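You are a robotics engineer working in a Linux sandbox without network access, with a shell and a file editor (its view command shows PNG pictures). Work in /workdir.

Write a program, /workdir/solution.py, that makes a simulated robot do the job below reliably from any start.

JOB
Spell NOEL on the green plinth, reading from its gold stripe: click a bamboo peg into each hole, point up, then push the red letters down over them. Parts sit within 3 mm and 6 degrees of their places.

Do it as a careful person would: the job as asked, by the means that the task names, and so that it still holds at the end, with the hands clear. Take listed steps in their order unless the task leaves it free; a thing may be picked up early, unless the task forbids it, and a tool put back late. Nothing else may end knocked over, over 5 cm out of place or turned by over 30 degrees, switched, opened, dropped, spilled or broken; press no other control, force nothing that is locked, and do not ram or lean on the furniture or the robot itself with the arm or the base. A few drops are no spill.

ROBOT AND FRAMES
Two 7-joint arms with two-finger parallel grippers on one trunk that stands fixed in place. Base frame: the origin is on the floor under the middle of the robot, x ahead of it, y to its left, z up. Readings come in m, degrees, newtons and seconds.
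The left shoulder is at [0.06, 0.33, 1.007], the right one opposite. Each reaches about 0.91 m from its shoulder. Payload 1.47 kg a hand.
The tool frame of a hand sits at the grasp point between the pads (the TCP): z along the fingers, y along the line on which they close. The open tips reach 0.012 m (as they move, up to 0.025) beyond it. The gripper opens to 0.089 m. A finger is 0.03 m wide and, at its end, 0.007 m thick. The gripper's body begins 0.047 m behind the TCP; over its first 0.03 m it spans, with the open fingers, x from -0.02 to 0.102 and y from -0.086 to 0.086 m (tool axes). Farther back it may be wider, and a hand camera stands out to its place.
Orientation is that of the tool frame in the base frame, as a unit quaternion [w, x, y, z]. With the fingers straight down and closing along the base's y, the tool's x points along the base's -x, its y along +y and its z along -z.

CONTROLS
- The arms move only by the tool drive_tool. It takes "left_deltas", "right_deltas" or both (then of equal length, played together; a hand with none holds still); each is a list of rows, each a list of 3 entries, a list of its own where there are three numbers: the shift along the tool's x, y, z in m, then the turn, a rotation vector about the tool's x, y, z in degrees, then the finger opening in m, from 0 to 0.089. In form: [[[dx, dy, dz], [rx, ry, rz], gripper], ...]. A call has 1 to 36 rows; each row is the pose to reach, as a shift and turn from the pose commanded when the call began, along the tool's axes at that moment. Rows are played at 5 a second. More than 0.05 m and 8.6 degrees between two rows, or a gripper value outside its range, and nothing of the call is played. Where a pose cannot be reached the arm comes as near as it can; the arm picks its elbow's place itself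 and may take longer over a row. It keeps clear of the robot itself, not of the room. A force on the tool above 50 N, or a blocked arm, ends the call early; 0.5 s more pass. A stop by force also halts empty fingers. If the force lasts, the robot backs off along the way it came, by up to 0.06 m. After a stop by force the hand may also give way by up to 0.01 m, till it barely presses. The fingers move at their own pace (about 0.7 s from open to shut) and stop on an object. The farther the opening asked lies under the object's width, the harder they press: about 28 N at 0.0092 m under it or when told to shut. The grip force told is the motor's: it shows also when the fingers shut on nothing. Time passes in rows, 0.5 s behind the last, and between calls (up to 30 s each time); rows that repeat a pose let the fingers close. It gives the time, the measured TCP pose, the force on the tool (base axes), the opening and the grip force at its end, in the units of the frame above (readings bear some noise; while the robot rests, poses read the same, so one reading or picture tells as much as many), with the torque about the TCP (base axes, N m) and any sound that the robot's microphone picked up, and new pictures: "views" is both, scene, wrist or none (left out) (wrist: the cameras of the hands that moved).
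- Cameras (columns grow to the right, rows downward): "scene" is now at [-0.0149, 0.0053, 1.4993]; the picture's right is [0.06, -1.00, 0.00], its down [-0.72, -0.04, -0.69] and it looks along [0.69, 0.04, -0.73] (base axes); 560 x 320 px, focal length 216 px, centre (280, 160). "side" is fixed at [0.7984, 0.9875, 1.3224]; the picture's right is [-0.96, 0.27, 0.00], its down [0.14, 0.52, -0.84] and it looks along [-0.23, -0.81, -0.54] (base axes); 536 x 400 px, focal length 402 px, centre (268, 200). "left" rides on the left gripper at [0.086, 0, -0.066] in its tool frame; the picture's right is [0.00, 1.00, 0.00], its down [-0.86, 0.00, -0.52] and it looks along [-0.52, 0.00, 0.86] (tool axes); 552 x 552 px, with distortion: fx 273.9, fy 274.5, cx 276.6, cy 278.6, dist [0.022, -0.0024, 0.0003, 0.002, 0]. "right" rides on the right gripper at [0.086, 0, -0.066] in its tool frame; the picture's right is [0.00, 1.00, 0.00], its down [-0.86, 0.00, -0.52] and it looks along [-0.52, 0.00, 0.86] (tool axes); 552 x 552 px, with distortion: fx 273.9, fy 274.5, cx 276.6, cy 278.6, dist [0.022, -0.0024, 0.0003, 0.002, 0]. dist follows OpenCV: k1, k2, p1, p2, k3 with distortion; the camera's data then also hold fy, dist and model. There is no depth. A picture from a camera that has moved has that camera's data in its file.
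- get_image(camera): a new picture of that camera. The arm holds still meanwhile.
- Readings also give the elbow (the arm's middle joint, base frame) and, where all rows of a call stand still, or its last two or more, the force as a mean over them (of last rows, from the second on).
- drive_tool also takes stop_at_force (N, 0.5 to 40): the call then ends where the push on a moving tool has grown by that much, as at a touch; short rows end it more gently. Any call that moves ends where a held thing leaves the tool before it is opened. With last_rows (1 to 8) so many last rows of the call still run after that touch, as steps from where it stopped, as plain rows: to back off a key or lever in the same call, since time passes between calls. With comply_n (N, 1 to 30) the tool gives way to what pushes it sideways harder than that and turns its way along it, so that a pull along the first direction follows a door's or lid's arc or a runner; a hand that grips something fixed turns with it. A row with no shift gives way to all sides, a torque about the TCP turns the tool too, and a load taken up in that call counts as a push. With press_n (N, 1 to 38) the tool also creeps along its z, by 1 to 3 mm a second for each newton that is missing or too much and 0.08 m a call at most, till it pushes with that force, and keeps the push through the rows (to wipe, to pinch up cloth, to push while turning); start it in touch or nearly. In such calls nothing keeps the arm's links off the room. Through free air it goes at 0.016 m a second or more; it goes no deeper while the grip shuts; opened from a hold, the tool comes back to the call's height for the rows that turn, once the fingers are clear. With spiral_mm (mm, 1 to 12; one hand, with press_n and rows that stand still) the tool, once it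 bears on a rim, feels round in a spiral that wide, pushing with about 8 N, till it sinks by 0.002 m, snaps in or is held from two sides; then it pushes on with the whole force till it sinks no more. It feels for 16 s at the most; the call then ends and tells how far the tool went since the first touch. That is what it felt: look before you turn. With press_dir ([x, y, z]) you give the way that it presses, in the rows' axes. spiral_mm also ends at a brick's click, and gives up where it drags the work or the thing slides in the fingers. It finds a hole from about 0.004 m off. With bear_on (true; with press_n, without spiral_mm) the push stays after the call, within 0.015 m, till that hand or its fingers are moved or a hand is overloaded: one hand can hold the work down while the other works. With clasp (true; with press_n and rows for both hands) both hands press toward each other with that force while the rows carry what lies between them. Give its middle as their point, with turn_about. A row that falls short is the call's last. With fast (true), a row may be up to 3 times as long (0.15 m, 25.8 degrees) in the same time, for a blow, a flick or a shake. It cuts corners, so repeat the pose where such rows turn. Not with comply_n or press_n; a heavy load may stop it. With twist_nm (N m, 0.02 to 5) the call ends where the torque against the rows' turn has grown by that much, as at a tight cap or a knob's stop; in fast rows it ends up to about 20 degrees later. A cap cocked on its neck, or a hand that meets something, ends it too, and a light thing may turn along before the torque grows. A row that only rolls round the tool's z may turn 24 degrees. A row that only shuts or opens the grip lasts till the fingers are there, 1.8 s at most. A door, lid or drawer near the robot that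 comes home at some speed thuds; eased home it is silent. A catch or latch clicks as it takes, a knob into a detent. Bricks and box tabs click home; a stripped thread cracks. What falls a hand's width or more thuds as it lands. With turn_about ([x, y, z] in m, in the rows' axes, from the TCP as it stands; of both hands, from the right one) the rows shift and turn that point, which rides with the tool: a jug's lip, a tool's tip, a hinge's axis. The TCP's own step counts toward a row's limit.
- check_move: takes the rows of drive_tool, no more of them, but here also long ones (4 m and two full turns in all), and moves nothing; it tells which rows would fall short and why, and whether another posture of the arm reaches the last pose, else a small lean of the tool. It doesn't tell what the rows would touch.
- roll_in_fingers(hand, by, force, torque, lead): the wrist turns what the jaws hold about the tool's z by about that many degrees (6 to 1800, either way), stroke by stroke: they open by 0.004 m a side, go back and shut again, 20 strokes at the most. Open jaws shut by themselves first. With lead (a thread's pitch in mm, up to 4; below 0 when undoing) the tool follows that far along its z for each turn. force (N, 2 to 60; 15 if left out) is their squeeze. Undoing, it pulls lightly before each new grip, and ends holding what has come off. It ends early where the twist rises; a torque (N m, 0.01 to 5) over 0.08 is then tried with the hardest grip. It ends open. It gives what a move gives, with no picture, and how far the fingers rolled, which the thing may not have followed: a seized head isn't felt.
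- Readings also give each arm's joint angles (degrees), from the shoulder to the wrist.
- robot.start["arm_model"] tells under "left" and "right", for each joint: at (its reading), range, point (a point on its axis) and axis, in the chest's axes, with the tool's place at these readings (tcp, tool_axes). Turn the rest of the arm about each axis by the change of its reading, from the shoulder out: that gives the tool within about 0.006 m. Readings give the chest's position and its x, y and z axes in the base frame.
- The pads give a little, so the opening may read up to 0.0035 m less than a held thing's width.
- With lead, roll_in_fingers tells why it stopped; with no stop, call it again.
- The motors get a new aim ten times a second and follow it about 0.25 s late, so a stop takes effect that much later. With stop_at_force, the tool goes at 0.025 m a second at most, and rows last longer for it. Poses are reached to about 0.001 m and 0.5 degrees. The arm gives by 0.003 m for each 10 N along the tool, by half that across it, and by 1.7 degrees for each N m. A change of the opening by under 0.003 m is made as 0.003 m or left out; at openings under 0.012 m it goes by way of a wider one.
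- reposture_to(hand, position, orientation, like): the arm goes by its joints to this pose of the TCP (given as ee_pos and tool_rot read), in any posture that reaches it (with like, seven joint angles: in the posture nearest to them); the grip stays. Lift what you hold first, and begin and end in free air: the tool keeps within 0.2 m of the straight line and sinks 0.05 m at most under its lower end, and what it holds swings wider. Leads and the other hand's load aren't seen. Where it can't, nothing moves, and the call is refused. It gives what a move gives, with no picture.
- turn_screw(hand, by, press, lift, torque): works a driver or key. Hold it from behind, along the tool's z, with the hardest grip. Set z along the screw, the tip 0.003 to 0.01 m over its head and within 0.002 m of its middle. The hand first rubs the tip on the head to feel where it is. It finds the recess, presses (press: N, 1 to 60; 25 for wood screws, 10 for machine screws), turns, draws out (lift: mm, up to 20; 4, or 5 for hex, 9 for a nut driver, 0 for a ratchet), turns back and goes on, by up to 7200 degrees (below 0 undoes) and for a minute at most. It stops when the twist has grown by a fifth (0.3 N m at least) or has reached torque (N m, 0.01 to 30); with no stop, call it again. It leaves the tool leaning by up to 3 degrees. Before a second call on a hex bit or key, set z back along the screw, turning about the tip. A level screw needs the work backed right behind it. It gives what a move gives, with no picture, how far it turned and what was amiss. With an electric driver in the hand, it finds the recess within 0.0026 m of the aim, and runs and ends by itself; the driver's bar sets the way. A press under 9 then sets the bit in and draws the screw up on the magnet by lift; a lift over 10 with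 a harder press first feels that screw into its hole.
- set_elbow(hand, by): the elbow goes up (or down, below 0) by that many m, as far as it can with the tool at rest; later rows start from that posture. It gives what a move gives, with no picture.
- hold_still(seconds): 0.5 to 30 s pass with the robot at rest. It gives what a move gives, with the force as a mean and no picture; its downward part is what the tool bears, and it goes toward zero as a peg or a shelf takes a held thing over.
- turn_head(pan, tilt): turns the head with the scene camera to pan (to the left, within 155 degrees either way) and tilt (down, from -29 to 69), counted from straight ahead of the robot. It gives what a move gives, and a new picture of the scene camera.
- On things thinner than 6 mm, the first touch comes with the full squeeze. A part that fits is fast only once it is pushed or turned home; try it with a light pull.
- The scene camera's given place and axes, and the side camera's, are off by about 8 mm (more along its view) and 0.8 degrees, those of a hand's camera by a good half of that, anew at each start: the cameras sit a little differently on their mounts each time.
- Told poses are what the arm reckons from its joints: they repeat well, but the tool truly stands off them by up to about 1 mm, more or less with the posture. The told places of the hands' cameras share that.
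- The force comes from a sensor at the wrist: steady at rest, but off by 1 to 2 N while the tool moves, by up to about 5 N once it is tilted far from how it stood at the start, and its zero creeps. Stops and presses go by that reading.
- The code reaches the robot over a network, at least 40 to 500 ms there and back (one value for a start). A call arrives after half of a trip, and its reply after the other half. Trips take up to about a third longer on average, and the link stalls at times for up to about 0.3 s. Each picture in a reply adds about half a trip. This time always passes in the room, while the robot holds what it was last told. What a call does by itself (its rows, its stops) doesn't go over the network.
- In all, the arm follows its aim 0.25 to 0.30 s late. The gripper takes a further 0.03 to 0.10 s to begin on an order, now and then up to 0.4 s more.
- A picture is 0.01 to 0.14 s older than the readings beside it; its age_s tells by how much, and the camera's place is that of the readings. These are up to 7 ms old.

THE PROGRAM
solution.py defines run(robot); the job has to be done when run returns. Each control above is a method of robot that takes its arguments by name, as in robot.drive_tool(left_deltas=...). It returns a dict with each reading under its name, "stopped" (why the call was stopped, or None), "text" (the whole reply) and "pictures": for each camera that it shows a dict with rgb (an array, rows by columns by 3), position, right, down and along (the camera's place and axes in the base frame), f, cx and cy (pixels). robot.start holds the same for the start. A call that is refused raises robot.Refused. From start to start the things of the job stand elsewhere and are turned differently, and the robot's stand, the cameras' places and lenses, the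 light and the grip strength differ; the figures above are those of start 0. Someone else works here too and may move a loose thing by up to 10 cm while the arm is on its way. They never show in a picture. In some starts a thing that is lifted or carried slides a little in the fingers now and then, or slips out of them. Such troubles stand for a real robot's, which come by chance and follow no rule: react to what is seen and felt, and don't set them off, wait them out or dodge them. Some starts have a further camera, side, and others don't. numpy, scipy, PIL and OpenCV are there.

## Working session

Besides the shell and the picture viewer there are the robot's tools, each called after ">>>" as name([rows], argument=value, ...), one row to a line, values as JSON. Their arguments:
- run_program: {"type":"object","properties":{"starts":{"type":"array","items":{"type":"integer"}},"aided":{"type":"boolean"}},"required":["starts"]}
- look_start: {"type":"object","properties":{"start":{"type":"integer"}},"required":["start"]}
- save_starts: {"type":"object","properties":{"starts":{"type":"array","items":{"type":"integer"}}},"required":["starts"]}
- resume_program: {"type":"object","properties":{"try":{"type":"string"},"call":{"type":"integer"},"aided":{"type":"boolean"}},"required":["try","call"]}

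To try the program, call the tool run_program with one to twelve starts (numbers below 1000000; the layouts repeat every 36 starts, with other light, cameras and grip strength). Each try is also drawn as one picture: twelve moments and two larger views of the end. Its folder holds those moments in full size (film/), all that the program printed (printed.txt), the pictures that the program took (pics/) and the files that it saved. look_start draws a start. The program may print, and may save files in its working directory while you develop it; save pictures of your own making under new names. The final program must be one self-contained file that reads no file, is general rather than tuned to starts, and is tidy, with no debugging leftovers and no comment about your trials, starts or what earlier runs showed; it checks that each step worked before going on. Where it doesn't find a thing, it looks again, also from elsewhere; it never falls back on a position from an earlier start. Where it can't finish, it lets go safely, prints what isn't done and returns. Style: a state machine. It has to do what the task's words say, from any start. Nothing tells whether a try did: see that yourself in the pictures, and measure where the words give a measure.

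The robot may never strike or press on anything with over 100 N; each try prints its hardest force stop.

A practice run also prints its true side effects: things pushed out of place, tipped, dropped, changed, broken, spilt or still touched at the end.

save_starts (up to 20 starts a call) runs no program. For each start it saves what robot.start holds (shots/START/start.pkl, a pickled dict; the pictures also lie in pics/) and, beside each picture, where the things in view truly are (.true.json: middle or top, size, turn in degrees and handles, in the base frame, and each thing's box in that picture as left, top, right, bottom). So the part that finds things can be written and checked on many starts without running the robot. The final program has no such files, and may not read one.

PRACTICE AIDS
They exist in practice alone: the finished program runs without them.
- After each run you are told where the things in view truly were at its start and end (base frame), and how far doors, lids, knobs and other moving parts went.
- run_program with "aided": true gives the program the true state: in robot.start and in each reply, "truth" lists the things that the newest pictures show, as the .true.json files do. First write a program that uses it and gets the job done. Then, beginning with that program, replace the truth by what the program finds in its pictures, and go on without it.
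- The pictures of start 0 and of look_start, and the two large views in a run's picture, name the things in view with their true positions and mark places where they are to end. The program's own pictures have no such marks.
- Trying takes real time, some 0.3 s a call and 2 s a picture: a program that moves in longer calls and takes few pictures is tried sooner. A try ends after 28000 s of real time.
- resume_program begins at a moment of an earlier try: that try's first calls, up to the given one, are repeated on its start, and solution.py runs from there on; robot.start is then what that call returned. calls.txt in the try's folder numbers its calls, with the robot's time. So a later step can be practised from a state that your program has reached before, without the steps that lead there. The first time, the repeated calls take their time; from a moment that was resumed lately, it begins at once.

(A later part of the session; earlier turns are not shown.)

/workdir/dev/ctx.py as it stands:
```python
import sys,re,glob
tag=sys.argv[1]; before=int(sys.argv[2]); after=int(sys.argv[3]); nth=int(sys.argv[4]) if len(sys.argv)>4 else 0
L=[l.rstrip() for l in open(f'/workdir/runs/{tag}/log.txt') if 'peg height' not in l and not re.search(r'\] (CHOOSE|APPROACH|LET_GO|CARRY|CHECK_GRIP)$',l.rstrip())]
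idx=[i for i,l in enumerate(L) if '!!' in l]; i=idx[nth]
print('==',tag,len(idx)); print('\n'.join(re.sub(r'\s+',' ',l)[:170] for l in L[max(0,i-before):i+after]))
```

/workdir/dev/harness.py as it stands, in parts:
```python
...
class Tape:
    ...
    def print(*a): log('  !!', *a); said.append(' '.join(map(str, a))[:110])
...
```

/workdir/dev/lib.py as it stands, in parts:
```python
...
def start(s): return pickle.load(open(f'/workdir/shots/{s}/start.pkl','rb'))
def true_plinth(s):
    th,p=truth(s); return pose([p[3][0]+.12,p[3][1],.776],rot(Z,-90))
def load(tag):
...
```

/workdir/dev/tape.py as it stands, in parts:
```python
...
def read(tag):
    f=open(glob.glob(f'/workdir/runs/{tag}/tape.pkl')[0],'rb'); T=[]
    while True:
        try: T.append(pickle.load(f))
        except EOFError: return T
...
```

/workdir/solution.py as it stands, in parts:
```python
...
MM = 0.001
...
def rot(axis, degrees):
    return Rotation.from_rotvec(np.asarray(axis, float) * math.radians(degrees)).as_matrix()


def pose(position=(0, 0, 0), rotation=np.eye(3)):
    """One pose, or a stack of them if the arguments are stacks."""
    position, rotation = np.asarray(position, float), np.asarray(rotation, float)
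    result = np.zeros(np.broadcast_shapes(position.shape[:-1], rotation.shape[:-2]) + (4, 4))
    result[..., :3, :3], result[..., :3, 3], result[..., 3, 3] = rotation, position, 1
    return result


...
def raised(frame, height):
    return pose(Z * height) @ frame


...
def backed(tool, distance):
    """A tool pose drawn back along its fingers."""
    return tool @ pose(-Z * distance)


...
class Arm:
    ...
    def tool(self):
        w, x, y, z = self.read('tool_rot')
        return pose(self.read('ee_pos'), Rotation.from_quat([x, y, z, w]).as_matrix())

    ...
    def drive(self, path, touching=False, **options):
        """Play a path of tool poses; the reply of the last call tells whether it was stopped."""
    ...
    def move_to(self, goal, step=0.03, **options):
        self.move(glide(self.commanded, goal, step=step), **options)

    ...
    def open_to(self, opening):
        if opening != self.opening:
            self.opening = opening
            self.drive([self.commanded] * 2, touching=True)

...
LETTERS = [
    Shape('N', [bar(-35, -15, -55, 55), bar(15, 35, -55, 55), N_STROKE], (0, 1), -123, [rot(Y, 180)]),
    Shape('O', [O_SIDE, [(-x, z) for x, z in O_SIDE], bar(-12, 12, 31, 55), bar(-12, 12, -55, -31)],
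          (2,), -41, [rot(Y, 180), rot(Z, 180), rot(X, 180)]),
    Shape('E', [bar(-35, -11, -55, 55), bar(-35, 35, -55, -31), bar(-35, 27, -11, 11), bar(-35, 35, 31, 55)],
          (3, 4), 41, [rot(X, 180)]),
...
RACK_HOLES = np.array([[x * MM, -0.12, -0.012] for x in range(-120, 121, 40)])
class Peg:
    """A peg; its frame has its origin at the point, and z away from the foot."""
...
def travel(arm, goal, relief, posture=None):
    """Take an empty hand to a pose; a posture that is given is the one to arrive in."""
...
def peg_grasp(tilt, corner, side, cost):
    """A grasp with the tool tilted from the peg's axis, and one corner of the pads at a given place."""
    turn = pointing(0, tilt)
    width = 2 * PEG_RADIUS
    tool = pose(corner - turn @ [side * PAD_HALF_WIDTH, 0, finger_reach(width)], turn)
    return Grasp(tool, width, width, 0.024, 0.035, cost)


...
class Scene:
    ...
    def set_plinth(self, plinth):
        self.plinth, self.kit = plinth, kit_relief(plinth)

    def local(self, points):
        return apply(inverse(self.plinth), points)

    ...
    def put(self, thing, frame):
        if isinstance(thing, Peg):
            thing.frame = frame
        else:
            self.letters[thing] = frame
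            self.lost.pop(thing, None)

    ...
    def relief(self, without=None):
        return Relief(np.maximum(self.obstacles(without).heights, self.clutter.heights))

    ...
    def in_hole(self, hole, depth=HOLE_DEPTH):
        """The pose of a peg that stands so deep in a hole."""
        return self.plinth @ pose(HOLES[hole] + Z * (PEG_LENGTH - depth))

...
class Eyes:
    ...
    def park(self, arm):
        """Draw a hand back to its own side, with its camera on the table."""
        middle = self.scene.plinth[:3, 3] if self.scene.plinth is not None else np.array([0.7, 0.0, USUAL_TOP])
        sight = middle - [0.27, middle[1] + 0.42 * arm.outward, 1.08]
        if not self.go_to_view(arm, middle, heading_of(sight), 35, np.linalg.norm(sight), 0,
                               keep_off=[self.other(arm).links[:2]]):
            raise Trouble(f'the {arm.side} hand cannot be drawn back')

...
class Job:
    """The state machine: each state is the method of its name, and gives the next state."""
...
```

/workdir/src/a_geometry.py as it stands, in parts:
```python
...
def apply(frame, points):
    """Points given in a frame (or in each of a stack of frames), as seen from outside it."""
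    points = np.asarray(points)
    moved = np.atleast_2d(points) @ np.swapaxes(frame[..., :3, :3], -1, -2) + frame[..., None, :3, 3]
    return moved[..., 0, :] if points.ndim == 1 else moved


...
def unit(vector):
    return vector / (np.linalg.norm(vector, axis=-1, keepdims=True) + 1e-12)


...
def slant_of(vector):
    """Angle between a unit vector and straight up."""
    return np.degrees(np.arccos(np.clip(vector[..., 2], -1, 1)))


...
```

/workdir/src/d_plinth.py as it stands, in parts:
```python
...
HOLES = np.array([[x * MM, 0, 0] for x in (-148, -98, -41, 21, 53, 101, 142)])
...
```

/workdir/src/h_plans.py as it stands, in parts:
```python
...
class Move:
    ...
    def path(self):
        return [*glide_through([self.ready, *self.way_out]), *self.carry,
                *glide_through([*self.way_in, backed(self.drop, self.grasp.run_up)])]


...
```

```bash
cd /workdir && cat > dev/presses.py <<'E'
from tape import *
import re
def presses(tag):
    T=read(tag); s=int(tag.split('start')[1]); P=true_plinth(s); rd=dict(T[0][2]); last=None; pl=None
    for n,(name,args,r) in enumerate(T):
        if not isinstance(r,dict) or name=='check_move': continue
        if name=='drive_tool' and 'press_n' in args:
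            side='left' if 'left_deltas' in args else 'right'; tcp=np.array(rd[side+'_ee_pos'])
            w,x,y,z=rd[side+'_tool_rot']; R=Rotation.from_quat([x,y,z,w]).as_matrix()
            t=min((t for t in last if t['name']=='bamboo peg'),key=lambda t:np.linalg.norm(np.array(t['centre'])-lasttcp[side]+R[:,2]*-.02))
            Pp=P.copy(); 
            if pl: Pp[:2,3]=pl['centre'][:2]
            c=np.array(t['centre'])+tcp-lasttcp[side]; H=apply(Pp,HOLES); h=np.linalg.norm(H-c,axis=1).argmin(); e=(c-H[h])*1e3
            ax=unit(R[:,0]*[1,1,0]); ay=R[:,1]; went=[r[k] for k in r if 'went since' in k]; went=np.array(went[0])*1e3 if went else np.zeros(3)
            print(f"{s:3d} {n:4d} h{h} {side[0]} tilt {slant_of(-R[:,2]):2.0f}{'lo' if R[2,0]<0 else 'hi'} err x{e@ax:5.1f} y{e@ay:5.1f} foot {e[2]-19:4.1f} pegtilt {t['tilt']:3d} | went x{went@ax:5.1f} y{went@ay:5.1f} z{went[2]:6.1f} {r['time_s']-rd['time_s']:4.1f}s N{args['press_n']} grip {rd[side+'_grasp_force']:.0f} {'sank' if 'sank' in str(r['stopped']) else str(r['stopped'])[28:60]} {r.get('heard') or 'XXXX'}")
        rd.update(r)
        if r.get('truth'):
            last=r['truth']; lasttcp={h:np.array(rd[h+'_ee_pos']) for h in('left','right')}; pl=next((t for t in last if t['name']=='sign plinth'),pl)
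if __name__=='__main__':
    for d in sorted(glob.glob('runs/'+sys.argv[1])): presses(os.path.basename(d))
E
python dev/presses.py '016_*' > v/presses.txt; grep -c snap v/presses.txt; grep XXXX v/presses.txt; echo; grep snap v/presses.txt | awk 'NR%2==0'
```

```text
73
  0   65 h1 l tilt 20lo err x -0.9 y -0.5 foot  0.0 pegtilt   5 | went x  4.3 y -0.6 z  -6.1 17.2s N20 grip 28  XXXX
  0   76 h1 l tilt 20lo err x  1.0 y -1.8 foot  0.0 pegtilt  12 | went x  3.0 y -1.7 z  -5.3  9.6s N9 grip 28 sank XXXX
  0   85 h1 l tilt 18lo err x  3.1 y  0.5 foot -1.0 pegtilt  15 | went x  0.5 y -0.0 z  -6.6 17.2s N9 grip 28  XXXX
  0  223 h1 l tilt 15lo err x 13.9 y  0.1 foot 10.0 pegtilt 177 | went x -4.0 y -1.2 z  -5.1 17.9s N20 grip 28  XXXX
  0  341 h1 l tilt 30lo err x  2.0 y -2.0 foot  0.0 pegtilt   4 | went x  3.0 y -0.3 z  -5.8  4.7s N9 grip 28 sank XXXX
  0  389 h4 l tilt 15lo err x -0.4 y -1.4 foot  2.0 pegtilt   2 | went x -4.3 y -0.9 z -12.3 12.1s N20 grip 28 sank XXXX
  1   44 h0 l tilt 15lo err x -0.0 y -0.0 foot  2.0 pegtilt   0 | went x -0.4 y  0.3 z -18.5  4.0s N20 grip 22 sank XXXX
  1   64 h1 l tilt 15lo err x -0.0 y  0.0 foot  3.0 pegtilt   0 | went x -0.5 y  0.3 z -17.8  4.3s N20 grip 22 sank XXXX
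  1   84 h2 l tilt 15lo err x  0.0 y -0.1 foot  2.0 pegtilt   1 | went x -0.8 y  0.3 z -18.2  4.3s N20 grip 22 sank XXXX
  1  124 h4 l tilt 30hi err x -0.5 y  0.9 foot  1.0 pegtilt   0 | went x  4.4 y  0.4 z -18.7  4.1s N20 grip 22 sank XXXX
  1  136 h4 l tilt 35hi err x -0.9 y -0.5 foot -1.0 pegtilt   5 | went x  0.8 y -0.1 z  -7.1  2.8s N9 grip 22 sank XXXX
  1  145 h4 l tilt 30hi err x -0.0 y -0.0 foot -13.0 pegtilt   0 | went x -2.5 y  0.3 z  -8.0 13.6s N20 grip 22 sank XXXX
  1  153 h4 l tilt 30hi err x  0.0 y  0.0 foot -13.0 pegtilt   0 | went x  2.3 y -0.0 z  -7.0  5.3s N20 grip 22 sank XXXX
  1  181 h5 r tilt 15lo err x -0.3 y -1.0 foot  2.0 pegtilt   2 | went x -0.5 y  0.1 z -17.9  4.2s N20 grip 22 sank XXXX
  1  223 h6 r tilt 11lo err x -2.9 y  0.8 foot -0.0 pegtilt   5 | went x  3.5 y -0.6 z  -9.5 17.2s N20 grip 22  XXXX
 10   68 h1 l tilt 15lo err x -0.4 y -1.3 foot  2.0 pegtilt   2 | went x -0.3 y  1.6 z -22.5  6.3s N20 grip 28 sank XXXX
 12  157 h6 r tilt 12lo err x -1.7 y  1.1 foot  0.0 pegtilt   4 | went x -3.5 y -1.6 z -13.0 13.3s N20 grip 28 sank XXXX
 12  165 h6 r tilt 15lo err x -5.8 y -0.0 foot -4.0 pegtilt  21 | went x  6.0 y -0.8 z  -4.4 17.2s N20 grip 28  XXXX
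 12  176 h6 r tilt 15lo err x  2.2 y -0.2 foot -4.0 pegtilt   7 | went x -1.5 y -6.7 z  -9.7 11.6s N20 grip 28 sank XXXX
  2  108 h5 l tilt 15lo err x  0.5 y  1.9 foot  2.0 pegtilt   0 | went x -3.3 y -3.1 z -14.2 13.3s N20 grip 28 sank XXXX
 21  113 h4 l tilt 42lo err x  0.9 y  0.5 foot  2.0 pegtilt   1 | went x -1.7 y -2.2 z  -6.9 17.6s N20 grip 26  XXXX
 21  128 h4 l tilt 26lo err x 10.6 y  0.9 foot 11.0 pegtilt  27 | went x -2.7 y -0.4 z -16.1  9.6s N20 grip 25 sank XXXX
 21  192 h5 r tilt 15hi err x  1.0 y  0.3 foot  2.0 pegtilt   1 | went x  0.4 y -0.2 z -22.7  4.2s N20 grip 26 sank XXXX
 21  213 h6 r tilt 15hi err x -0.3 y  0.9 foot  3.0 pegtilt   1 | went x  1.3 y  0.0 z -16.7  4.6s N20 grip 26 sank XXXX
  3   61 h1 l tilt 11lo err x -2.7 y  0.7 foot  0.0 pegtilt   5 | went x -0.4 y -1.4 z -14.2  4.8s N20 grip 28 sank XXXX
  3  122 h2 l tilt 15lo err x  0.7 y -1.2 foot  2.0 pegtilt   2 | went x  4.5 y  1.8 z -25.4 12.3s N20 grip 28 sank XXXX
  3  170 h2 l tilt 29lo err x -0.3 y -0.9 foot -2.0 pegtilt 176 | went x  0.4 y  6.8 z   0.1 18.4s N9 grip 27  XXXX
  3  220 h3 l tilt  3hi err x  7.8 y -2.2 foot  3.0 pegtilt   3 | went x -2.8 y  3.4 z  -5.7 17.5s N20 grip 28  XXXX
  3  236 h3 l tilt 13hi err x  6.3 y -3.5 foot  4.0 pegtilt   7 | went x -1.3 y  4.3 z  -6.5 17.5s N9 grip 28  XXXX
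  3  249 h3 l tilt 22hi err x  5.6 y -2.9 foot  2.0 pegtilt   7 | went x -3.2 y-10.4 z  -2.4 12.9s N9 grip 28  XXXX
  3  270 h3 l tilt 22hi err x  5.7 y -0.1 foot  4.0 pegtilt   1 | went x -7.5 y  1.5 z  -6.9 13.6s N9 grip 28 sank XXXX
  9  103 h4 l tilt 15lo err x -0.0 y  0.1 foot  2.0 pegtilt   2 | went x  0.7 y -1.1 z -13.6  4.1s N20 grip 27 sank XXXX

  0  352 h1 l tilt 15lo err x -1.0 y -0.3 foot -4.0 pegtilt   4 | went x  2.1 y -0.2 z -16.0  5.7s N20 grip 28 sank snap
  0  376 h3 l tilt 15lo err x -0.7 y -1.3 foot  1.0 pegtilt   1 | went x  0.3 y  0.4 z -16.9  4.2s N20 grip 28 sank snap
  0  453 h6 l tilt 30lo err x -1.4 y  0.4 foot  2.0 pegtilt   1 | went x  0.6 y -2.8 z -22.9 13.6s N20 grip 28 sank snap
  1   72 h1 l tilt 15lo err x -0.0 y -0.0 foot -16.0 pegtilt   0 | went x -0.3 y  0.2 z  -6.4  2.9s N20 grip 22 sank snap
  1  104 h3 l tilt 30lo err x -0.0 y  0.0 foot  2.0 pegtilt   1 | went x -1.0 y  0.2 z -18.4  4.4s N20 grip 22 sank snap
  1  207 h5 r tilt 15lo err x  0.0 y -0.0 foot -16.0 pegtilt   1 | went x -0.8 y  0.1 z  -8.7  3.3s N20 grip 21 sank snap
 10   76 h1 l tilt 15lo err x -0.0 y  0.0 foot -16.0 pegtilt   1 | went x -0.2 y -0.0 z  -4.7  2.6s N20 grip 28 sank snap
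 10  100 h3 l tilt 15lo err x -0.9 y -0.5 foot  2.0 pegtilt   2 | went x  0.9 y  0.7 z -22.5  4.5s N20 grip 28 sank snap
 10  127 h5 l tilt 15lo err x -0.0 y -0.1 foot  3.0 pegtilt   0 | went x  0.6 y  0.0 z -16.2  3.7s N20 grip 28 sank snap
 12   57 h0 l tilt  0lo err x -0.0 y  0.9 foot  2.0 pegtilt   1 | went x -0.1 y -0.5 z -23.5  4.8s N20 grip 28 sank snap
 12   83 h2 l tilt  0hi err x -0.4 y  1.4 foot  1.0 pegtilt   1 | went x  1.0 y -0.4 z -17.3  4.7s N20 grip 28 sank snap
 12  116 h4 r tilt 30lo err x -0.5 y -0.8 foot  1.0 pegtilt   2 | went x -0.1 y  0.4 z -14.1  3.5s N20 grip 28 sank snap
 14   45 h0 l tilt  0lo err x  0.0 y  0.0 foot  2.0 pegtilt   2 | went x -0.6 y  0.2 z -18.4  4.9s N20 grip 24 sank snap
 14   70 h2 l tilt 15lo err x -0.3 y  0.9 foot  2.0 pegtilt   0 | went x  0.4 y -0.3 z -22.9  4.8s N20 grip 25 sank snap
 14   94 h4 l tilt 15lo err x  0.0 y  0.0 foot  2.0 pegtilt   1 | went x  0.2 y  0.1 z -23.3  4.7s N20 grip 25 sank snap
 14  118 h6 l tilt 15lo err x -0.0 y -0.0 foot  2.0 pegtilt   1 | went x -0.0 y  0.1 z -18.1  4.8s N20 grip 24 sank snap
  2   59 h1 l tilt 15lo err x -0.0 y -0.0 foot  2.0 pegtilt   1 | went x  0.2 y -0.1 z -10.9  5.1s N20 grip 28 sank snap
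  2   84 h3 l tilt 15lo err x -1.0 y  0.2 foot  2.0 pegtilt   1 | went x -0.4 y -1.8 z -22.5  4.7s N20 grip 28 sank snap
  2  136 h6 r tilt 15lo err x -1.2 y -0.7 foot  1.0 pegtilt   1 | went x  1.1 y -0.2 z -23.8  4.5s N20 grip 27 sank snap
 21   71 h1 l tilt 30lo err x  0.0 y -0.1 foot  2.0 pegtilt   0 | went x -0.5 y -0.0 z -15.9  4.3s N20 grip 25 sank snap
 21   99 h3 l tilt 30lo err x -0.0 y  1.0 foot  1.0 pegtilt   0 | went x -0.1 y -0.5 z -21.5  4.8s N20 grip 25 sank snap
 21  221 h6 r tilt 15hi err x  1.0 y  0.3 foot -17.0 pegtilt   1 | went x  1.0 y -0.0 z  -4.6  3.0s N20 grip 25 sank snap
  3  377 h3 l tilt 15lo err x -0.0 y -1.0 foot -4.0 pegtilt   2 | went x  0.6 y  1.0 z -17.5  4.1s N20 grip 28 sank snap
 31   56 h1 l tilt  0hi err x  0.0 y  0.0 foot  2.0 pegtilt   1 | went x  0.8 y -0.1 z -18.1  4.2s N20 grip 28 sank snap
 31   83 h3 r tilt 30lo err x -0.0 y  0.0 foot  2.0 pegtilt   1 | went x -0.6 y -0.3 z -17.3  4.1s N20 grip 28 sank snap
 31  109 h5 l tilt 15lo err x -0.3 y  0.9 foot  2.0 pegtilt   2 | went x  0.3 y -1.0 z -18.7  4.6s N20 grip 28 sank snap
  5   47 h0 l tilt 15lo err x -0.0 y  0.1 foot  2.0 pegtilt   2 | went x -0.6 y -0.6 z -13.7  3.7s N20 grip 28 sank snap
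  5   71 h2 l tilt 15lo err x -0.7 y  0.7 foot  2.0 pegtilt   0 | went x  0.2 y -0.4 z -19.0  4.5s N20 grip 28 sank snap
  5  106 h4 l tilt 15lo err x -0.0 y  0.1 foot  2.0 pegtilt   1 | went x -0.2 y  0.4 z -14.4  4.2s N20 grip 28 sank snap
  5  132 h6 l tilt 30lo err x -0.0 y -0.1 foot  2.0 pegtilt   0 | went x  1.3 y -0.9 z -19.5  4.6s N20 grip 28 sank snap
  8   67 h1 l tilt 15lo err x -0.7 y -0.7 foot  2.0 pegtilt   1 | went x  0.6 y -1.0 z -22.1  4.9s N20 grip 27 sank snap
  8   91 h3 l tilt 15lo err x -0.0 y -0.1 foot  2.0 pegtilt   0 | went x  0.3 y -0.5 z -22.4  4.5s N20 grip 28 sank snap
  8  115 h5 l tilt 15lo err x -1.4 y  0.3 foot  2.0 pegtilt   1 | went x  0.7 y -1.1 z -22.5  5.0s N20 grip 28 sank snap
  9   53 h0 l tilt 15lo err x -0.3 y  1.0 foot  2.0 pegtilt   1 | went x  0.4 y -0.3 z -18.3  4.9s N20 grip 27 sank snap
  9   77 h2 l tilt 15lo err x -1.2 y  0.8 foot  2.0 pegtilt   1 | went x  1.7 y  0.2 z -20.1  4.3s N20 grip 27 sank snap
  9  114 h4 l tilt 15lo err x -0.5 y  0.9 foot -12.0 pegtilt   2 | went x  0.3 y -0.8 z  -7.7  5.2s N20 grip 27 sank snap
```

```bash
cd /workdir && cat > dev/moved.py <<'E'
from tape import *
# jumps of things in the truth that happened while no hand was shut
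for d in sorted(glob.glob('runs/'+sys.argv[1])):
    tag=os.path.basename(d); T=read(tag); last={}; held=False; out=[]
    for n,(name,args,r) in enumerate(T):
        if not isinstance(r,dict): continue
        if min(r.get('left_grip_width',1),r.get('right_grip_width',1))<.02 or max(r.get('left_grasp_force',0),r.get('right_grasp_force',0))>5:
            last={k:v for k,v in last.items() if not k.startswith('tall') or r.get('left_grip_width',1)<.01 or r.get('right_grip_width',1)<.01}; continue
        for t in r.get('truth') or []:
            k=t['name']
            if k.startswith('tall') or k.startswith('sign'):
                c=np.array(t['centre'])
                if k in last and np.linalg.norm(c-last[k][1])>.0025: out.append(f"{k[-6:]} calls {last[k][0]}-{n} t={r['time_s']:.0f} {((c-last[k][1])*1e3).round().astype(int).tolist()}")
                last[k]=(n,c)
    print(tag,'; '.join(out))
E
python dev/moved.py '01[46]_*' | cut -c1-400; for f in runs/016_*/log.txt; do echo -n "$f " | cut -c10-17 | tr '\n' ' '; grep -A6 "\] GRIP" $f | grep "firm" | sed 's/.*firm \(.\).*nominal err//' | tr -d '\n'; echo; done
```

```text
014_start14 
014_start2 
014_start3 
014_start7 
016_start0 
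016_start1 
016_start10 
016_start12 tter n calls 163-166 t=318 [-1, -3, 0]; tter o calls 163-166 t=318 [0, -3, 0]; tter l calls 163-166 t=318 [0, -3, 0];  board calls 163-166 t=318 [0, -3, 0]; plinth calls 174-177 t=341 [-1, -3, 0]
016_start14 
016_start2 
016_start21 
start0/l  [-0.2, -0.1, -1.4] tilt 0/1 [-0.2, -0.2, -2.0] tilt 0/2 [-0.2, 1.1, -3.0] tilt 90/88 yaw -1.0 [1.5, 1.8, 1.0] tilt 0/179 yaw -16.0 [5.8, 12.7, -9.1] tilt 0/177 yaw -23.0 [-2.2, 1.2, -1.3] tilt 90/91 yaw 61.0 [-0.0, -0.1, -1.3] tilt 90/90 yaw -30.0 [0.9, -1.9, 1.0] tilt 0/4 [-0.4, 0.4, -1.5] tilt 0/1 [-1.0, 0.6, -1.5] tilt 0/1 [-0.5, 0.7, -1.9] tilt 0/2 [-0.3, 0.3, -1.6] tilt 0/0 [-0.0, 0.9, -1.5] tilt 0/1
start1/l  [-1.1, -0.4, 0.7] tilt 0/0 [-0.5, -0.0, -0.8] tilt 0/0 [-0.4, -0.4, 0.2] tilt 0/1 [-0.1, 0.0, 0.8] tilt 0/1 [0.5, -0.8, 1.0] tilt 0/0 [-0.2, 0.0, 0.5] tilt 0/2 [0.7, -0.1, 0.5] tilt 0/2
start10/  [-0.4, -0.5, 0.2] tilt 0/2 [0.2, 0.3, -0.8] tilt 0/2 [-0.3, 0.1, -0.5] tilt 0/2 [-0.3, 0.1, -0.6] tilt 0/2 [-0.7, -1.3, -0.8] tilt 0/1 [0.0, -0.3, -1.7] tilt 0/0 [-0.2, -0.1, 0.5] tilt 0/1
start12/  [-0.7, 0.1, 0.5] tilt 0/1 [-0.2, -0.3, -0.7] tilt 0/1 [0.6, -0.7, -1.2] tilt 0/1 [-0.7, 0.0, -0.1] tilt 0/2 [0.5, -0.5, -0.5] tilt 0/2 [0.1, -0.4, -0.1] tilt 0/1 [0.9, -0.4, -0.1] tilt 0/1
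start14/  [-0.1, 0.4, 1.1] tilt 0/2 [0.0, 0.0, 0.9] tilt 0/0 [0.4, 0.1, 0.5] tilt 0/0 [0.8, -0.5, 2.0] tilt 0/0 [0.5, -0.4, 1.1] tilt 0/1 [-0.2, -0.3, 1.4] tilt 0/0 [0.0, -0.4, 1.2] tilt 0/1
start2/l  [0.1, -0.0, -0.2] tilt 0/1 [0.3, 1.1, -0.7] tilt 0/1 [-0.6, 0.4, 1.6] tilt 0/0 [0.3, 1.2, -0.9] tilt 0/1 [0.2, 0.3, 0.4] tilt 0/1 [-0.7, 0.3, -1.0] tilt 0/0 [-0.7, 0.2, 0.1] tilt 0/1
start21/  [1.4, 0.4, -0.4] tilt 0/0 [1.4, 1.0, -1.4] tilt 0/0 [1.2, 0.0, -1.5] tilt 0/0 [0.8, 0.0, -1.6] tilt 0/1 [1.2, 0.3, -0.9] tilt 0/1 [1.0, 0.5, -0.9] tilt 0/1 [1.8, 1.0, -0.2] tilt 0/1
start3/l  [-0.5, 0.6, 1.4] tilt 0/1 [-0.4, 0.5, 1.2] tilt 0/2 [0.2, 0.8, 2.4] tilt 0/2 [-0.3, -1.1, 2.3] tilt 0/177 yaw -131.0 [2.9, -2.4, 1.5] tilt 0/3
start31/  [0.1, 0.4, 0.3] tilt 0/2 [1.2, 0.4, 0.0] tilt 0/1 [1.7, 0.6, 0.0] tilt 0/1 [0.1, -0.5, 0.6] tilt 0/1 [0.5, 0.2, 0.6] tilt 0/4 [0.3, 0.2, 0.3] tilt 0/2 [0.3, -0.1, 0.6] tilt 0/2
start5/l  [-0.5, -1.0, -0.2] tilt 0/2 [0.1, 0.0, -1.3] tilt 0/2 [0.4, 0.1, -0.5] tilt 0/0 [0.1, 0.2, -0.7] tilt 0/0 [-0.3, 0.1, -0.2] tilt 0/1 [-0.8, -0.1, -0.4] tilt 0/0 [0.3, -0.7, 0.1] tilt 0/0
start8/l  [0.4, 0.8, -0.5] tilt 0/2 [1.1, 1.5, -0.6] tilt 0/1 [1.3, 1.0, -1.0] tilt 0/1 [1.2, 0.8, -0.7] tilt 0/1 [1.0, 1.2, -1.2] tilt 0/1 [1.6, 1.5, -0.5] tilt 0/1 [1.9, 1.0, -0.3] tilt 0/0
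start9/l  [0.6, 0.4, 0.8] tilt 0/1 [1.2, 0.5, -0.2] tilt 0/1 [1.3, 0.2, 0.1] tilt 0/1 [1.2, -0.0, -0.3] tilt 0/1 [0.2, 0.6, -0.1] tilt 0/2 [0.3, 0.3, 0.3] tilt 0/1Traceback (most recent call last):
  File "/workdir/dev/moved.py", line 13, in <module>
    if k in last and np.linalg.norm(c-last[k][1])>.0025: out.append(f"{k[-6:]} calls {last[k][0]}-{n} t={r['time_s']:.0f} {((c-last[k][1])*1e3).round().astype(int).tolist()}")
                                                                                                         ~^^^^^^^^^^
KeyError: 'time_s'
```

```bash
cd /workdir && sed -i "s/r\['time_s'\]:.0f/r.get('time_s',0):.0f/" dev/moved.py && python dev/moved.py '016_*' | cut -c1-300 | grep -v "[0-9] $"; python dev/ctx.py 016_start9 5 14;  grep -h "!!" runs/016_start1/log.txt | uniq -c | cut -c1-150; grep -h "slip foot" runs/016_start{5,8,10,14,31}/log.txt | cut -c14-200
```

```text
016_start12 tter n calls 163-166 t=318 [-1, -3, 0]; tter o calls 163-166 t=318 [0, -3, 0]; tter l calls 163-166 t=318 [0, -3, 0];  board calls 163-166 t=318 [0, -3, 0]; plinth calls 174-177 t=341 [-1, -3, 0]
016_start3 tter n calls 168-174 t=0 [-3, 2, 0]; tter o calls 168-174 t=0 [-7, 3, 0]; tter e calls 168-174 t=0 [-3, 2, 0]; tter l calls 168-174 t=0 [-7, 2, 0]; plinth calls 168-174 t=0 [-6, 3, 0];  board calls 168-174 t=0 [-6, 2, 0]; plinth calls 247-257 t=0 [2, 2, 0]
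== 016_start9 2
 MOVE peg left 30/129 > 30/126 from [80.0, -120.0, 14.0] to [101.0, 0.0, 20.0] lean 0 rows 4
 measure peg misfit 0.0 err [0.7, 0.4, 0.6] tilt 0/0
205s [122] GRIP
 w 7.9
 [125] drive_tool {'stopped': 'row 7 (left hand): the held thing left the tool; the commanded pose is now the '}
 !! CARRY: the left hand did not get there (stopped in row 7 (left hand): the held thing left the tool; the commanded pose is now the measured one)
210s [125] RECOVER
210s [125] PUT_AWAY
210s [125] FIND_PEGS
234s [140] FIND_PEGS
260s [152] FIND_PEGS
 loose [-175.7, -26.1, -0.7] heading -112 err [-23.1, 34.1, -18.0] tilt 20/0
 MOVE peg right 15/75 > 15/81 from [120.0, -120.0, 14.0] to [142.0, 0.0, 20.0] lean 0 rows 4
 measure peg misfit 0.018 err [0.7, 0.4, 0.6] tilt 0/0
266s [157] GRIP
 w 7.9
 firm True [-0.2, 1.1] misfit 0.0 cam low nominal err [0.3, 0.3, 0.3] tilt 0/1
272s [161] PRESS_PEG
 [163] drive_tool {'stopped': 'row 15 (right hand): it sank and bears again, or is held from two sides; the co', 'rst touch': [0.0001, -0.0001, -0.0132], 'heard': 'snap'}
      1   !! The peg has not gone into its hole.
      1   !! The peg has moved by 16 mm in the fingers.
      1   !! The peg is not where it was.
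      1   !! The peg has moved by 3 mm in the fingers.
      1   !! The peg has not gone into its hole.
      1   !! The peg has moved by 8 mm in the fingers.
      1   !! There is no way on with the peg as it sits in the fingers.
      1   !! GRIP: the fingers shut to 0 mm
      1   !! Not done: no peg is clicked into hole 7; the N is not on its pegs; the O is not on its pegs; the E is not on its pegs; the L is not on it
 [-0.0, -0.6, 1.1] angle -0.2 fit err [0.4, 0.9, 0.8] yaw 90/90.0 tilt 0/0 nominal err [0.4, 1.2, -0.3] yaw 90/90.0 tilt 0/0
 [-0.0, -1.8, -0.9] angle -0.3 fit err [0.0, -1.4, -0.2] yaw -90/-90.0 tilt 0/0 nominal err [0.0, 0.2, 0.7] yaw -90/-90.0 tilt 0/0
 [0.0, 0.4, -3.2] angle 0.1 fit err [-0.2, 1.6, -2.9] yaw -90/-90.0 tilt 0/2 nominal err [-0.2, 1.2, 0.3] yaw -90/-90.0 tilt 0/2
 [0.0, -0.2, -1.2] angle -0.5 fit err [0.0, 1.2, 0.3] yaw 90/91.0 tilt 1/0 nominal err [0.0, 0.9, 1.6] yaw 90/91.0 tilt 0/0
 [0.1, -0.6, -1.2] angle -0.3 fit err [-0.3, 0.4, -0.3] yaw -90/-90.0 tilt 5/5 nominal err [-0.4, 0.7, 0.9] yaw -90/-90.0 tilt 5/5
 [0.8, 1.4, 0.5] angle 0.1 fit err [-0.5, 0.8, -0.1] yaw -30/-28.0 tilt 0/1 nominal err [-1.3, -0.5, -0.6] yaw -30/-28.0 tilt 0/1
 [-0.1, -0.7, 0.9] angle -0.1 fit err [0.4, -0.6, 1.0] yaw -90/-90.0 tilt 5/5 nominal err [0.5, 0.2, 0.1] yaw -90/-90.0 tilt 5/5
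 [0.0, -2.3, 0.3] angle 0.7 fit err [0.4, -1.3, 1.2] yaw 90/90.0 tilt 1/0 nominal err [0.4, 1.8, 0.8] yaw 90/90.0 tilt 0/0
 [-0.0, 1.7, 0.9] angle 1.8 fit err [0.6, 0.0, -0.5] yaw -90/-90.0 tilt 2/0 nominal err [0.6, 0.1, -1.4] yaw -90/-90.0 tilt 0/0
 [0.0, -1.2, 0.9] angle -2.2 fit err [0.4, -1.2, 1.6] yaw -90/-90.0 tilt 2/1 nominal err [0.4, 2.2, 0.8] yaw -90/-90.0 tilt 0/1
 [0.0, 1.7, 1.9] angle 0.4 fit err [0.5, 0.8, 1.5] yaw -90/-91.0 tilt 1/0 nominal err [0.5, -0.5, -0.4] yaw -90/-91.0 tilt 0/0
 [0.0, -0.0, 2.8] angle -4.8 fit err [-1.8, 0.2, 2.7] tilt 5/1 nominal err [-0.3, -0.2, -0.0] tilt 0/1
 [-0.0, -0.2, 0.9] angle 0.8 fit err [-0.2, -0.1, 0.5] yaw -90/-90.0 tilt 1/0 nominal err [-0.2, -0.7, -0.4] yaw -90/-90.0 tilt 0/0
 [0.0, -2.2, 3.5] angle -2.9 fit err [0.3, -4.0, 3.3] yaw -90/-90.0 tilt 3/1 nominal err [0.2, 1.0, -0.2] yaw -90/-90.0 tilt 0/1
 [0.0, 2.1, -4.0] angle 1.2 fit err [-0.3, -1.2, 0.1] yaw 180/0.0 tilt 89/89 nominal err [-0.3, -3.3, 2.9] yaw 180/0.0 tilt 90/89
 [0.0, 0.8, -2.3] angle 1.3 fit err [0.3, -0.7, 0.8] yaw 180/0.0 tilt 1/1 nominal err [0.3, -0.3, 3.2] yaw 180/0.0 tilt 0/1
 [0.0, 1.5, 2.1] angle 0.4 fit err [0.2, -1.6, 1.8] yaw -90/90.0 tilt 1/0 nominal err [0.2, -2.8, -0.3] yaw -90/90.0 tilt 0/0
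 [1.1, -1.9, -3.2] angle -0.0 fit err [0.6, -0.1, 0.1] yaw 30/30.0 tilt 90/90 nominal err [-0.5, 1.9, 3.3] yaw 30/30.0 tilt 90/90
 [1.2, -2.0, -4.3] angle 0.3 fit err [1.0, -0.1, -0.6] yaw 30/29.0 tilt 0/0 nominal err [-0.0, 1.7, 3.7] yaw 30/29.0 tilt 0/0
 [0.0, -1.4, 2.1] angle -1.3 fit err [0.2, -2.1, 1.3] yaw -90/-90.0 tilt 2/1 nominal err [0.2, 0.5, -0.8] yaw -90/-90.0 tilt 0/1
 [0.0, -1.4, -0.4] angle -0.2 fit err [-0.2, -0.2, 0.7] yaw -90/-90.0 tilt 0/0 nominal err [-0.2, 1.4, 1.0] yaw -90/-90.0 tilt 0/0
 [0.0, -1.7, -1.9] angle -0.5 fit err [-0.5, -0.3, -0.1] yaw -90/-90.0 tilt 1/1 nominal err [-0.5, 0.9, 1.8] yaw -90/-90.0 tilt 0/1
 [-0.0, 0.8, -3.1] angle -0.9 fit err [0.3, -1.4, -1.3] yaw 90/-90.0 tilt 1/0 nominal err [0.3, -1.3, 1.8] yaw 90/-90.0 tilt 0/0
 [-0.0, 0.2, -2.3] angle 0.5 fit err [-0.6, 0.2, 0.3] yaw -90/-90.0 tilt 1/0 nominal err [-0.6, 0.4, 2.6] yaw -90/-90.0 tilt 0/0
 [-0.0, 0.8, 2.3] angle -0.4 fit err [-0.2, 1.4, 2.0] yaw 90/-90.0 tilt 0/1 nominal err [-0.2, 0.2, -0.3] yaw 90/-90.0 tilt 0/1
 [-0.0, -0.3, -2.0] angle -0.3 fit err [-0.0, 0.4, -1.0] yaw -90/-90.0 tilt 0/0 nominal err [-0.0, 1.1, 1.0] yaw -90/-90.0 tilt 0/0
 [-0.1, -0.0, -2.9] angle -0.6 fit err [1.2, -0.2, 0.4] yaw -90/-91.0 tilt 1/0 nominal err [0.7, -0.2, 3.3] yaw -90/-91.0 tilt 0/0
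 [-0.0, 0.7, -0.8] angle 2.8 fit err [-0.5, -0.6, 1.6] yaw -90/-90.0 tilt 2/1 nominal err [-0.5, 1.3, 2.4] yaw -90/-90.0 tilt 0/1
 [0.0, -1.3, 3.0] angle 2.4 fit err [-1.0, -2.4, 3.2] yaw 90/90.0 tilt 3/0 nominal err [-1.0, 1.3, 0.2] yaw 90/90.0 tilt 0/0
 [0.0, 1.5, -2.9] angle -0.4 fit err [0.5, 0.3, -1.6] yaw -90/-90.0 tilt 0/0 nominal err [0.5, -1.5, 1.3] yaw -90/-90.0 tilt 0/0
```

```bash
cd /workdir && cat > dev/x2.py <<'E'
def setup(robot):
    job=Job(robot); sc=job.scene; tr={t['name']:t for t in robot.start['truth']}
    pegs=[t for t in robot.start['truth'] if t['name']=='bamboo peg']; c=np.mean([t['centre'] for t in pegs],0)
    sc.set_plinth(pose([c[0]+.12,c[1],.776],rot(Z,-90)))
    for k in LETTERS:
        t=tr['tall letter '+k.name.lower()]; sc.put(k,pose(t['centre'],rot(Z,t['yaw'])))
    sc.pegs=[Peg(sc.plinth@pose(h+Z*.026),.026) for h in RACK_HOLES]
    job.eyes.park(job.arms[1]); return job,sc
def run(robot):
    job,sc=setup(robot); a=job.arms[0]; out=open('log.txt','w'); mm=lambda v:(np.asarray(v)*1e3).round(1).tolist()
    def log(*x): print(*x,file=out,flush=True)
    def tr():
        r=robot.get_image(camera='left'); t=min((t for t in r['truth'] if t['name']=='bamboo peg'),key=lambda t:np.linalg.norm(np.array(t['centre'])-a.tool[:3,3]))
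        return mm(sc.local(np.array(t['centre']))),t['tilt'],[mm(sc.local(np.array(t['centre'])))[:2] for t in r['truth'] if t['name']=='sign plinth']
    def fetch(i,tilt,aside):
        g=peg_grasp(tilt,np.array([aside,0,-22])*MM,1,0); T=pose(sc.pegs[i].frame[:3,3])@g.tool
        a.open_to(.024); travel(a,backed(T,.04),sc.relief()); a.move_to(T,step=.01); a.open_to(0.); a.move_to(raised(T,.04))
        H=pose(sc.in_hole(i,0)[:3,3])@g.tool; a.move_to(raised(H,.012)); log('fetched',tilt,a.width,a.read('grasp_force'),tr()); return H
    H=fetch(0,15,-5)
    for dx,dy in [(0,0),(1,0),(1.5,0),(2,0),(2.5,0),(3,0),(4,0),(-1,0),(-1.5,0),(-2,0),(-2.5,0),(-3,0),(0,1),(0,1.5),(0,2),(0,2.5),(0,3),(0,-1),(0,-1.5),(0,-2),(0,-2.5),(0,-3)]:
        G=pose([dx*MM,dy*MM,0])@H; a.drive([raised(G,.003)]*2); rest=a.tool[:3,3]-raised(G,.003)[:3,3]; res=[]
        for z in(-2,-5):
            a.drive([raised(G,z*MM)]*2,touching=True); res.append((mm(a.tool[:3,3]-G[:3,3]),a.read('contact_force')))
        log((dx,dy),mm(rest),*res); a.drive([raised(G,.003)]*2)
    log(tr())
    for i,(tilt,aside,dx,dy) in enumerate([(15,-5,2.5,0),(15,-5,0,3),(15,-5,-3,0),(30,-2,3,0),(30,-2,-3,1),(30,-2,0,-3),(42,-2,2,2)]):
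        if i: H=fetch(i,tilt,aside)
        a.drive([pose([dx*MM,dy*MM,.002])@H]*3); t0=job.readings['time_s']; down=(-a.commanded[2,:3]).tolist()
        r=a.drive([a.commanded]*16,press_n=9,spiral_mm=4,press_dir=down); log('spiral',(dx,dy),mm(a.tool[:3,3]-H[:3,3]),round(r['time_s']-t0,1),str(r['stopped'])[30:60],tr())
        z0=a.tool[2,3]; a.open_to(.016); a.move_to(raised(a.commanded,.010)); a.open_to(0.); t0=job.readings['time_s']; z0=a.tool[2,3]
        r=a.drive([a.commanded]*(4+2*(i%3)),press_n=20,press_dir=down); log('  press',4+2*(i%3),mm(a.tool[2,3]-z0),round(r['time_s']-t0,1),r.get('heard'),a.read('contact_force'),tr())
        a.open_to(.024); a.move_to(raised(a.commanded,.04))
E
cat src/*.py dev/x2.py > solution.py; python -m py_compile solution.py; python - <<'E'
import pickle
for s in (2,9,1,14):
    d=pickle.load(open(f'/workdir/shots/{s}/start.pkl','rb')); print(s,[k for k in d if 'truth' in k])
E
```

```text
2 []
9 []
1 []
14 []
```

>>> run_program(starts=[14,1], aided=true)

```text
start 14: the program ran to its end; ended at 400 s after 219 calls; force stops 0; side effects: none; picture: runs/017_start14/film.png
truly, at the start (base frame, m): tall letter n middle [0.546, -0.24, 0.807], turned 149.0 degrees; tall letter o middle [0.459, 0.292, 0.807], turned -11.0 degrees; tall letter e middle [0.527, -0.316, 0.807], turned -146.0 degrees; tall letter l middle [0.566, 0.222, 0.807], turned 117.0 degrees; bamboo peg middle [0.475, 0.1, 0.771], turned -90.0 degrees; bamboo peg middle [0.475, 0.06, 0.771], turned -90.0 degrees; bamboo peg middle [0.475, 0.02, 0.771], turned -90.0 degrees; bamboo peg middle [0.475, -0.02, 0.771], turned -90.0 degrees; bamboo peg middle [0.475, -0.06, 0.771], turned -90.0 degrees; bamboo peg middle [0.475,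 -0.1, 0.771], turned -90.0 degrees; bamboo peg middle [0.475, -0.14, 0.771], turned -90.0 degrees; sign kit board middle [0.535, -0.02, 0.752], turned -90.0 degrees; sign plinth middle [0.595, -0.02, 0.764], turned -90.0 degrees; letter x template middle [0.729, 0.343, 0.741], turned -90.0 degrees
truly, at the end (base frame, m): tall letter n middle [0.554, -0.245, 0.807], turned 143.0 degrees; tall letter o middle [0.459, 0.293, 0.807], turned -11.0 degrees; tall letter e middle [0.527, -0.315, 0.807], turned -146.0 degrees; tall letter l middle [0.565, 0.225, 0.807], turned 117.0 degrees; bamboo peg middle [0.594, 0.128, 0.783], turned -79.0 degrees; bamboo peg middle [0.594, 0.078, 0.782], turned -82.0 degrees; bamboo peg middle [0.609, 0.022, 0.78], turned -90.0 degrees; bamboo peg middle [0.594, -0.041, 0.782], turned -81.0 degrees; bamboo peg middle [0.594, -0.073, 0.782], turned -78.0 degrees; bamboo peg middle [0.594, -0.121, 0.776], turned -90.0 degrees; bamboo peg middle [0.579, -0.163, 0.78], turned -87.0 degrees; sign plinth middle [0.594, -0.02, 0.764], turned -90.0 degrees; sign kit board middle [0.535, -0.019, 0.752], turned -90.0 degrees; ballpoint pen middle [0.773, -0.113, 0.744], turned -180.0 degrees; full stop template middle [0.783, -0.162, 0.74], turned -90.0 degrees; foam letter b middle [0.783, -0.044, 0.761], turned 171.0 degrees

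start 1: the program ran to its end; ended at 327 s after 221 calls; force stops 0; side effects: none; picture: runs/017_start1/film.png
truly, at the start (base frame, m): tall letter n middle [0.724, -0.32, 0.807], turned 9.0 degrees; tall letter o middle [0.692, 0.259, 0.807], turned 171.0 degrees; tall letter e middle [0.606, -0.282, 0.807], turned 152.0 degrees; tall letter l middle [0.584, 0.381, 0.807], turned 149.0 degrees; bamboo peg middle [0.625, 0.15, 0.771], turned -90.0 degrees; bamboo peg middle [0.625, 0.11, 0.771], turned -90.0 degrees; bamboo peg middle [0.625, 0.07, 0.771], turned -90.0 degrees; bamboo peg middle [0.625, 0.03, 0.771], turned -90.0 degrees; bamboo peg middle [0.625, -0.01, 0.771], turned -90.0 degrees; bamboo peg middle [0.625, -0.05, 0.771], turned -90.0 degrees; bamboo peg middle [0.625, -0.09, 0.771], turned -90.0 degrees
truly, at the end (base frame, m): tall letter n middle [0.724, -0.32, 0.807], turned 9.0 degrees; tall letter o middle [0.692, 0.259, 0.807], turned 171.0 degrees; tall letter e middle [0.606, -0.282, 0.807], turned 152.0 degrees; tall letter l middle [0.584, 0.381, 0.807], turned 149.0 degrees; bamboo peg middle [0.745, 0.179, 0.784], turned -92.0 degrees; bamboo peg middle [0.745, 0.129, 0.782], turned -83.0 degrees; bamboo peg middle [0.737, 0.071, 0.795], turned -69.0 degrees; bamboo peg middle [0.744, 0.01, 0.783], turned -79.0 degrees; bamboo peg middle [0.759, -0.023, 0.78], turned -90.0 degrees; bamboo peg middle [0.744, -0.07, 0.782], turned -82.0 degrees; bamboo peg middle [0.744, -0.111, 0.782], turned -101.0 degrees; sign plinth middle [0.744, 0.031, 0.764], turned -90.0 degrees; sign kit board middle [0.685, 0.03, 0.752], turned -90.0 degrees; ballpoint pen middle [0.923, -0.063, 0.744], turned -180.0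 degrees; full stop template middle [0.933, -0.112, 0.74], turned -90.0 degrees; foam letter b middle [0.933, 0.006, 0.761], turned 171.0 degrees
```

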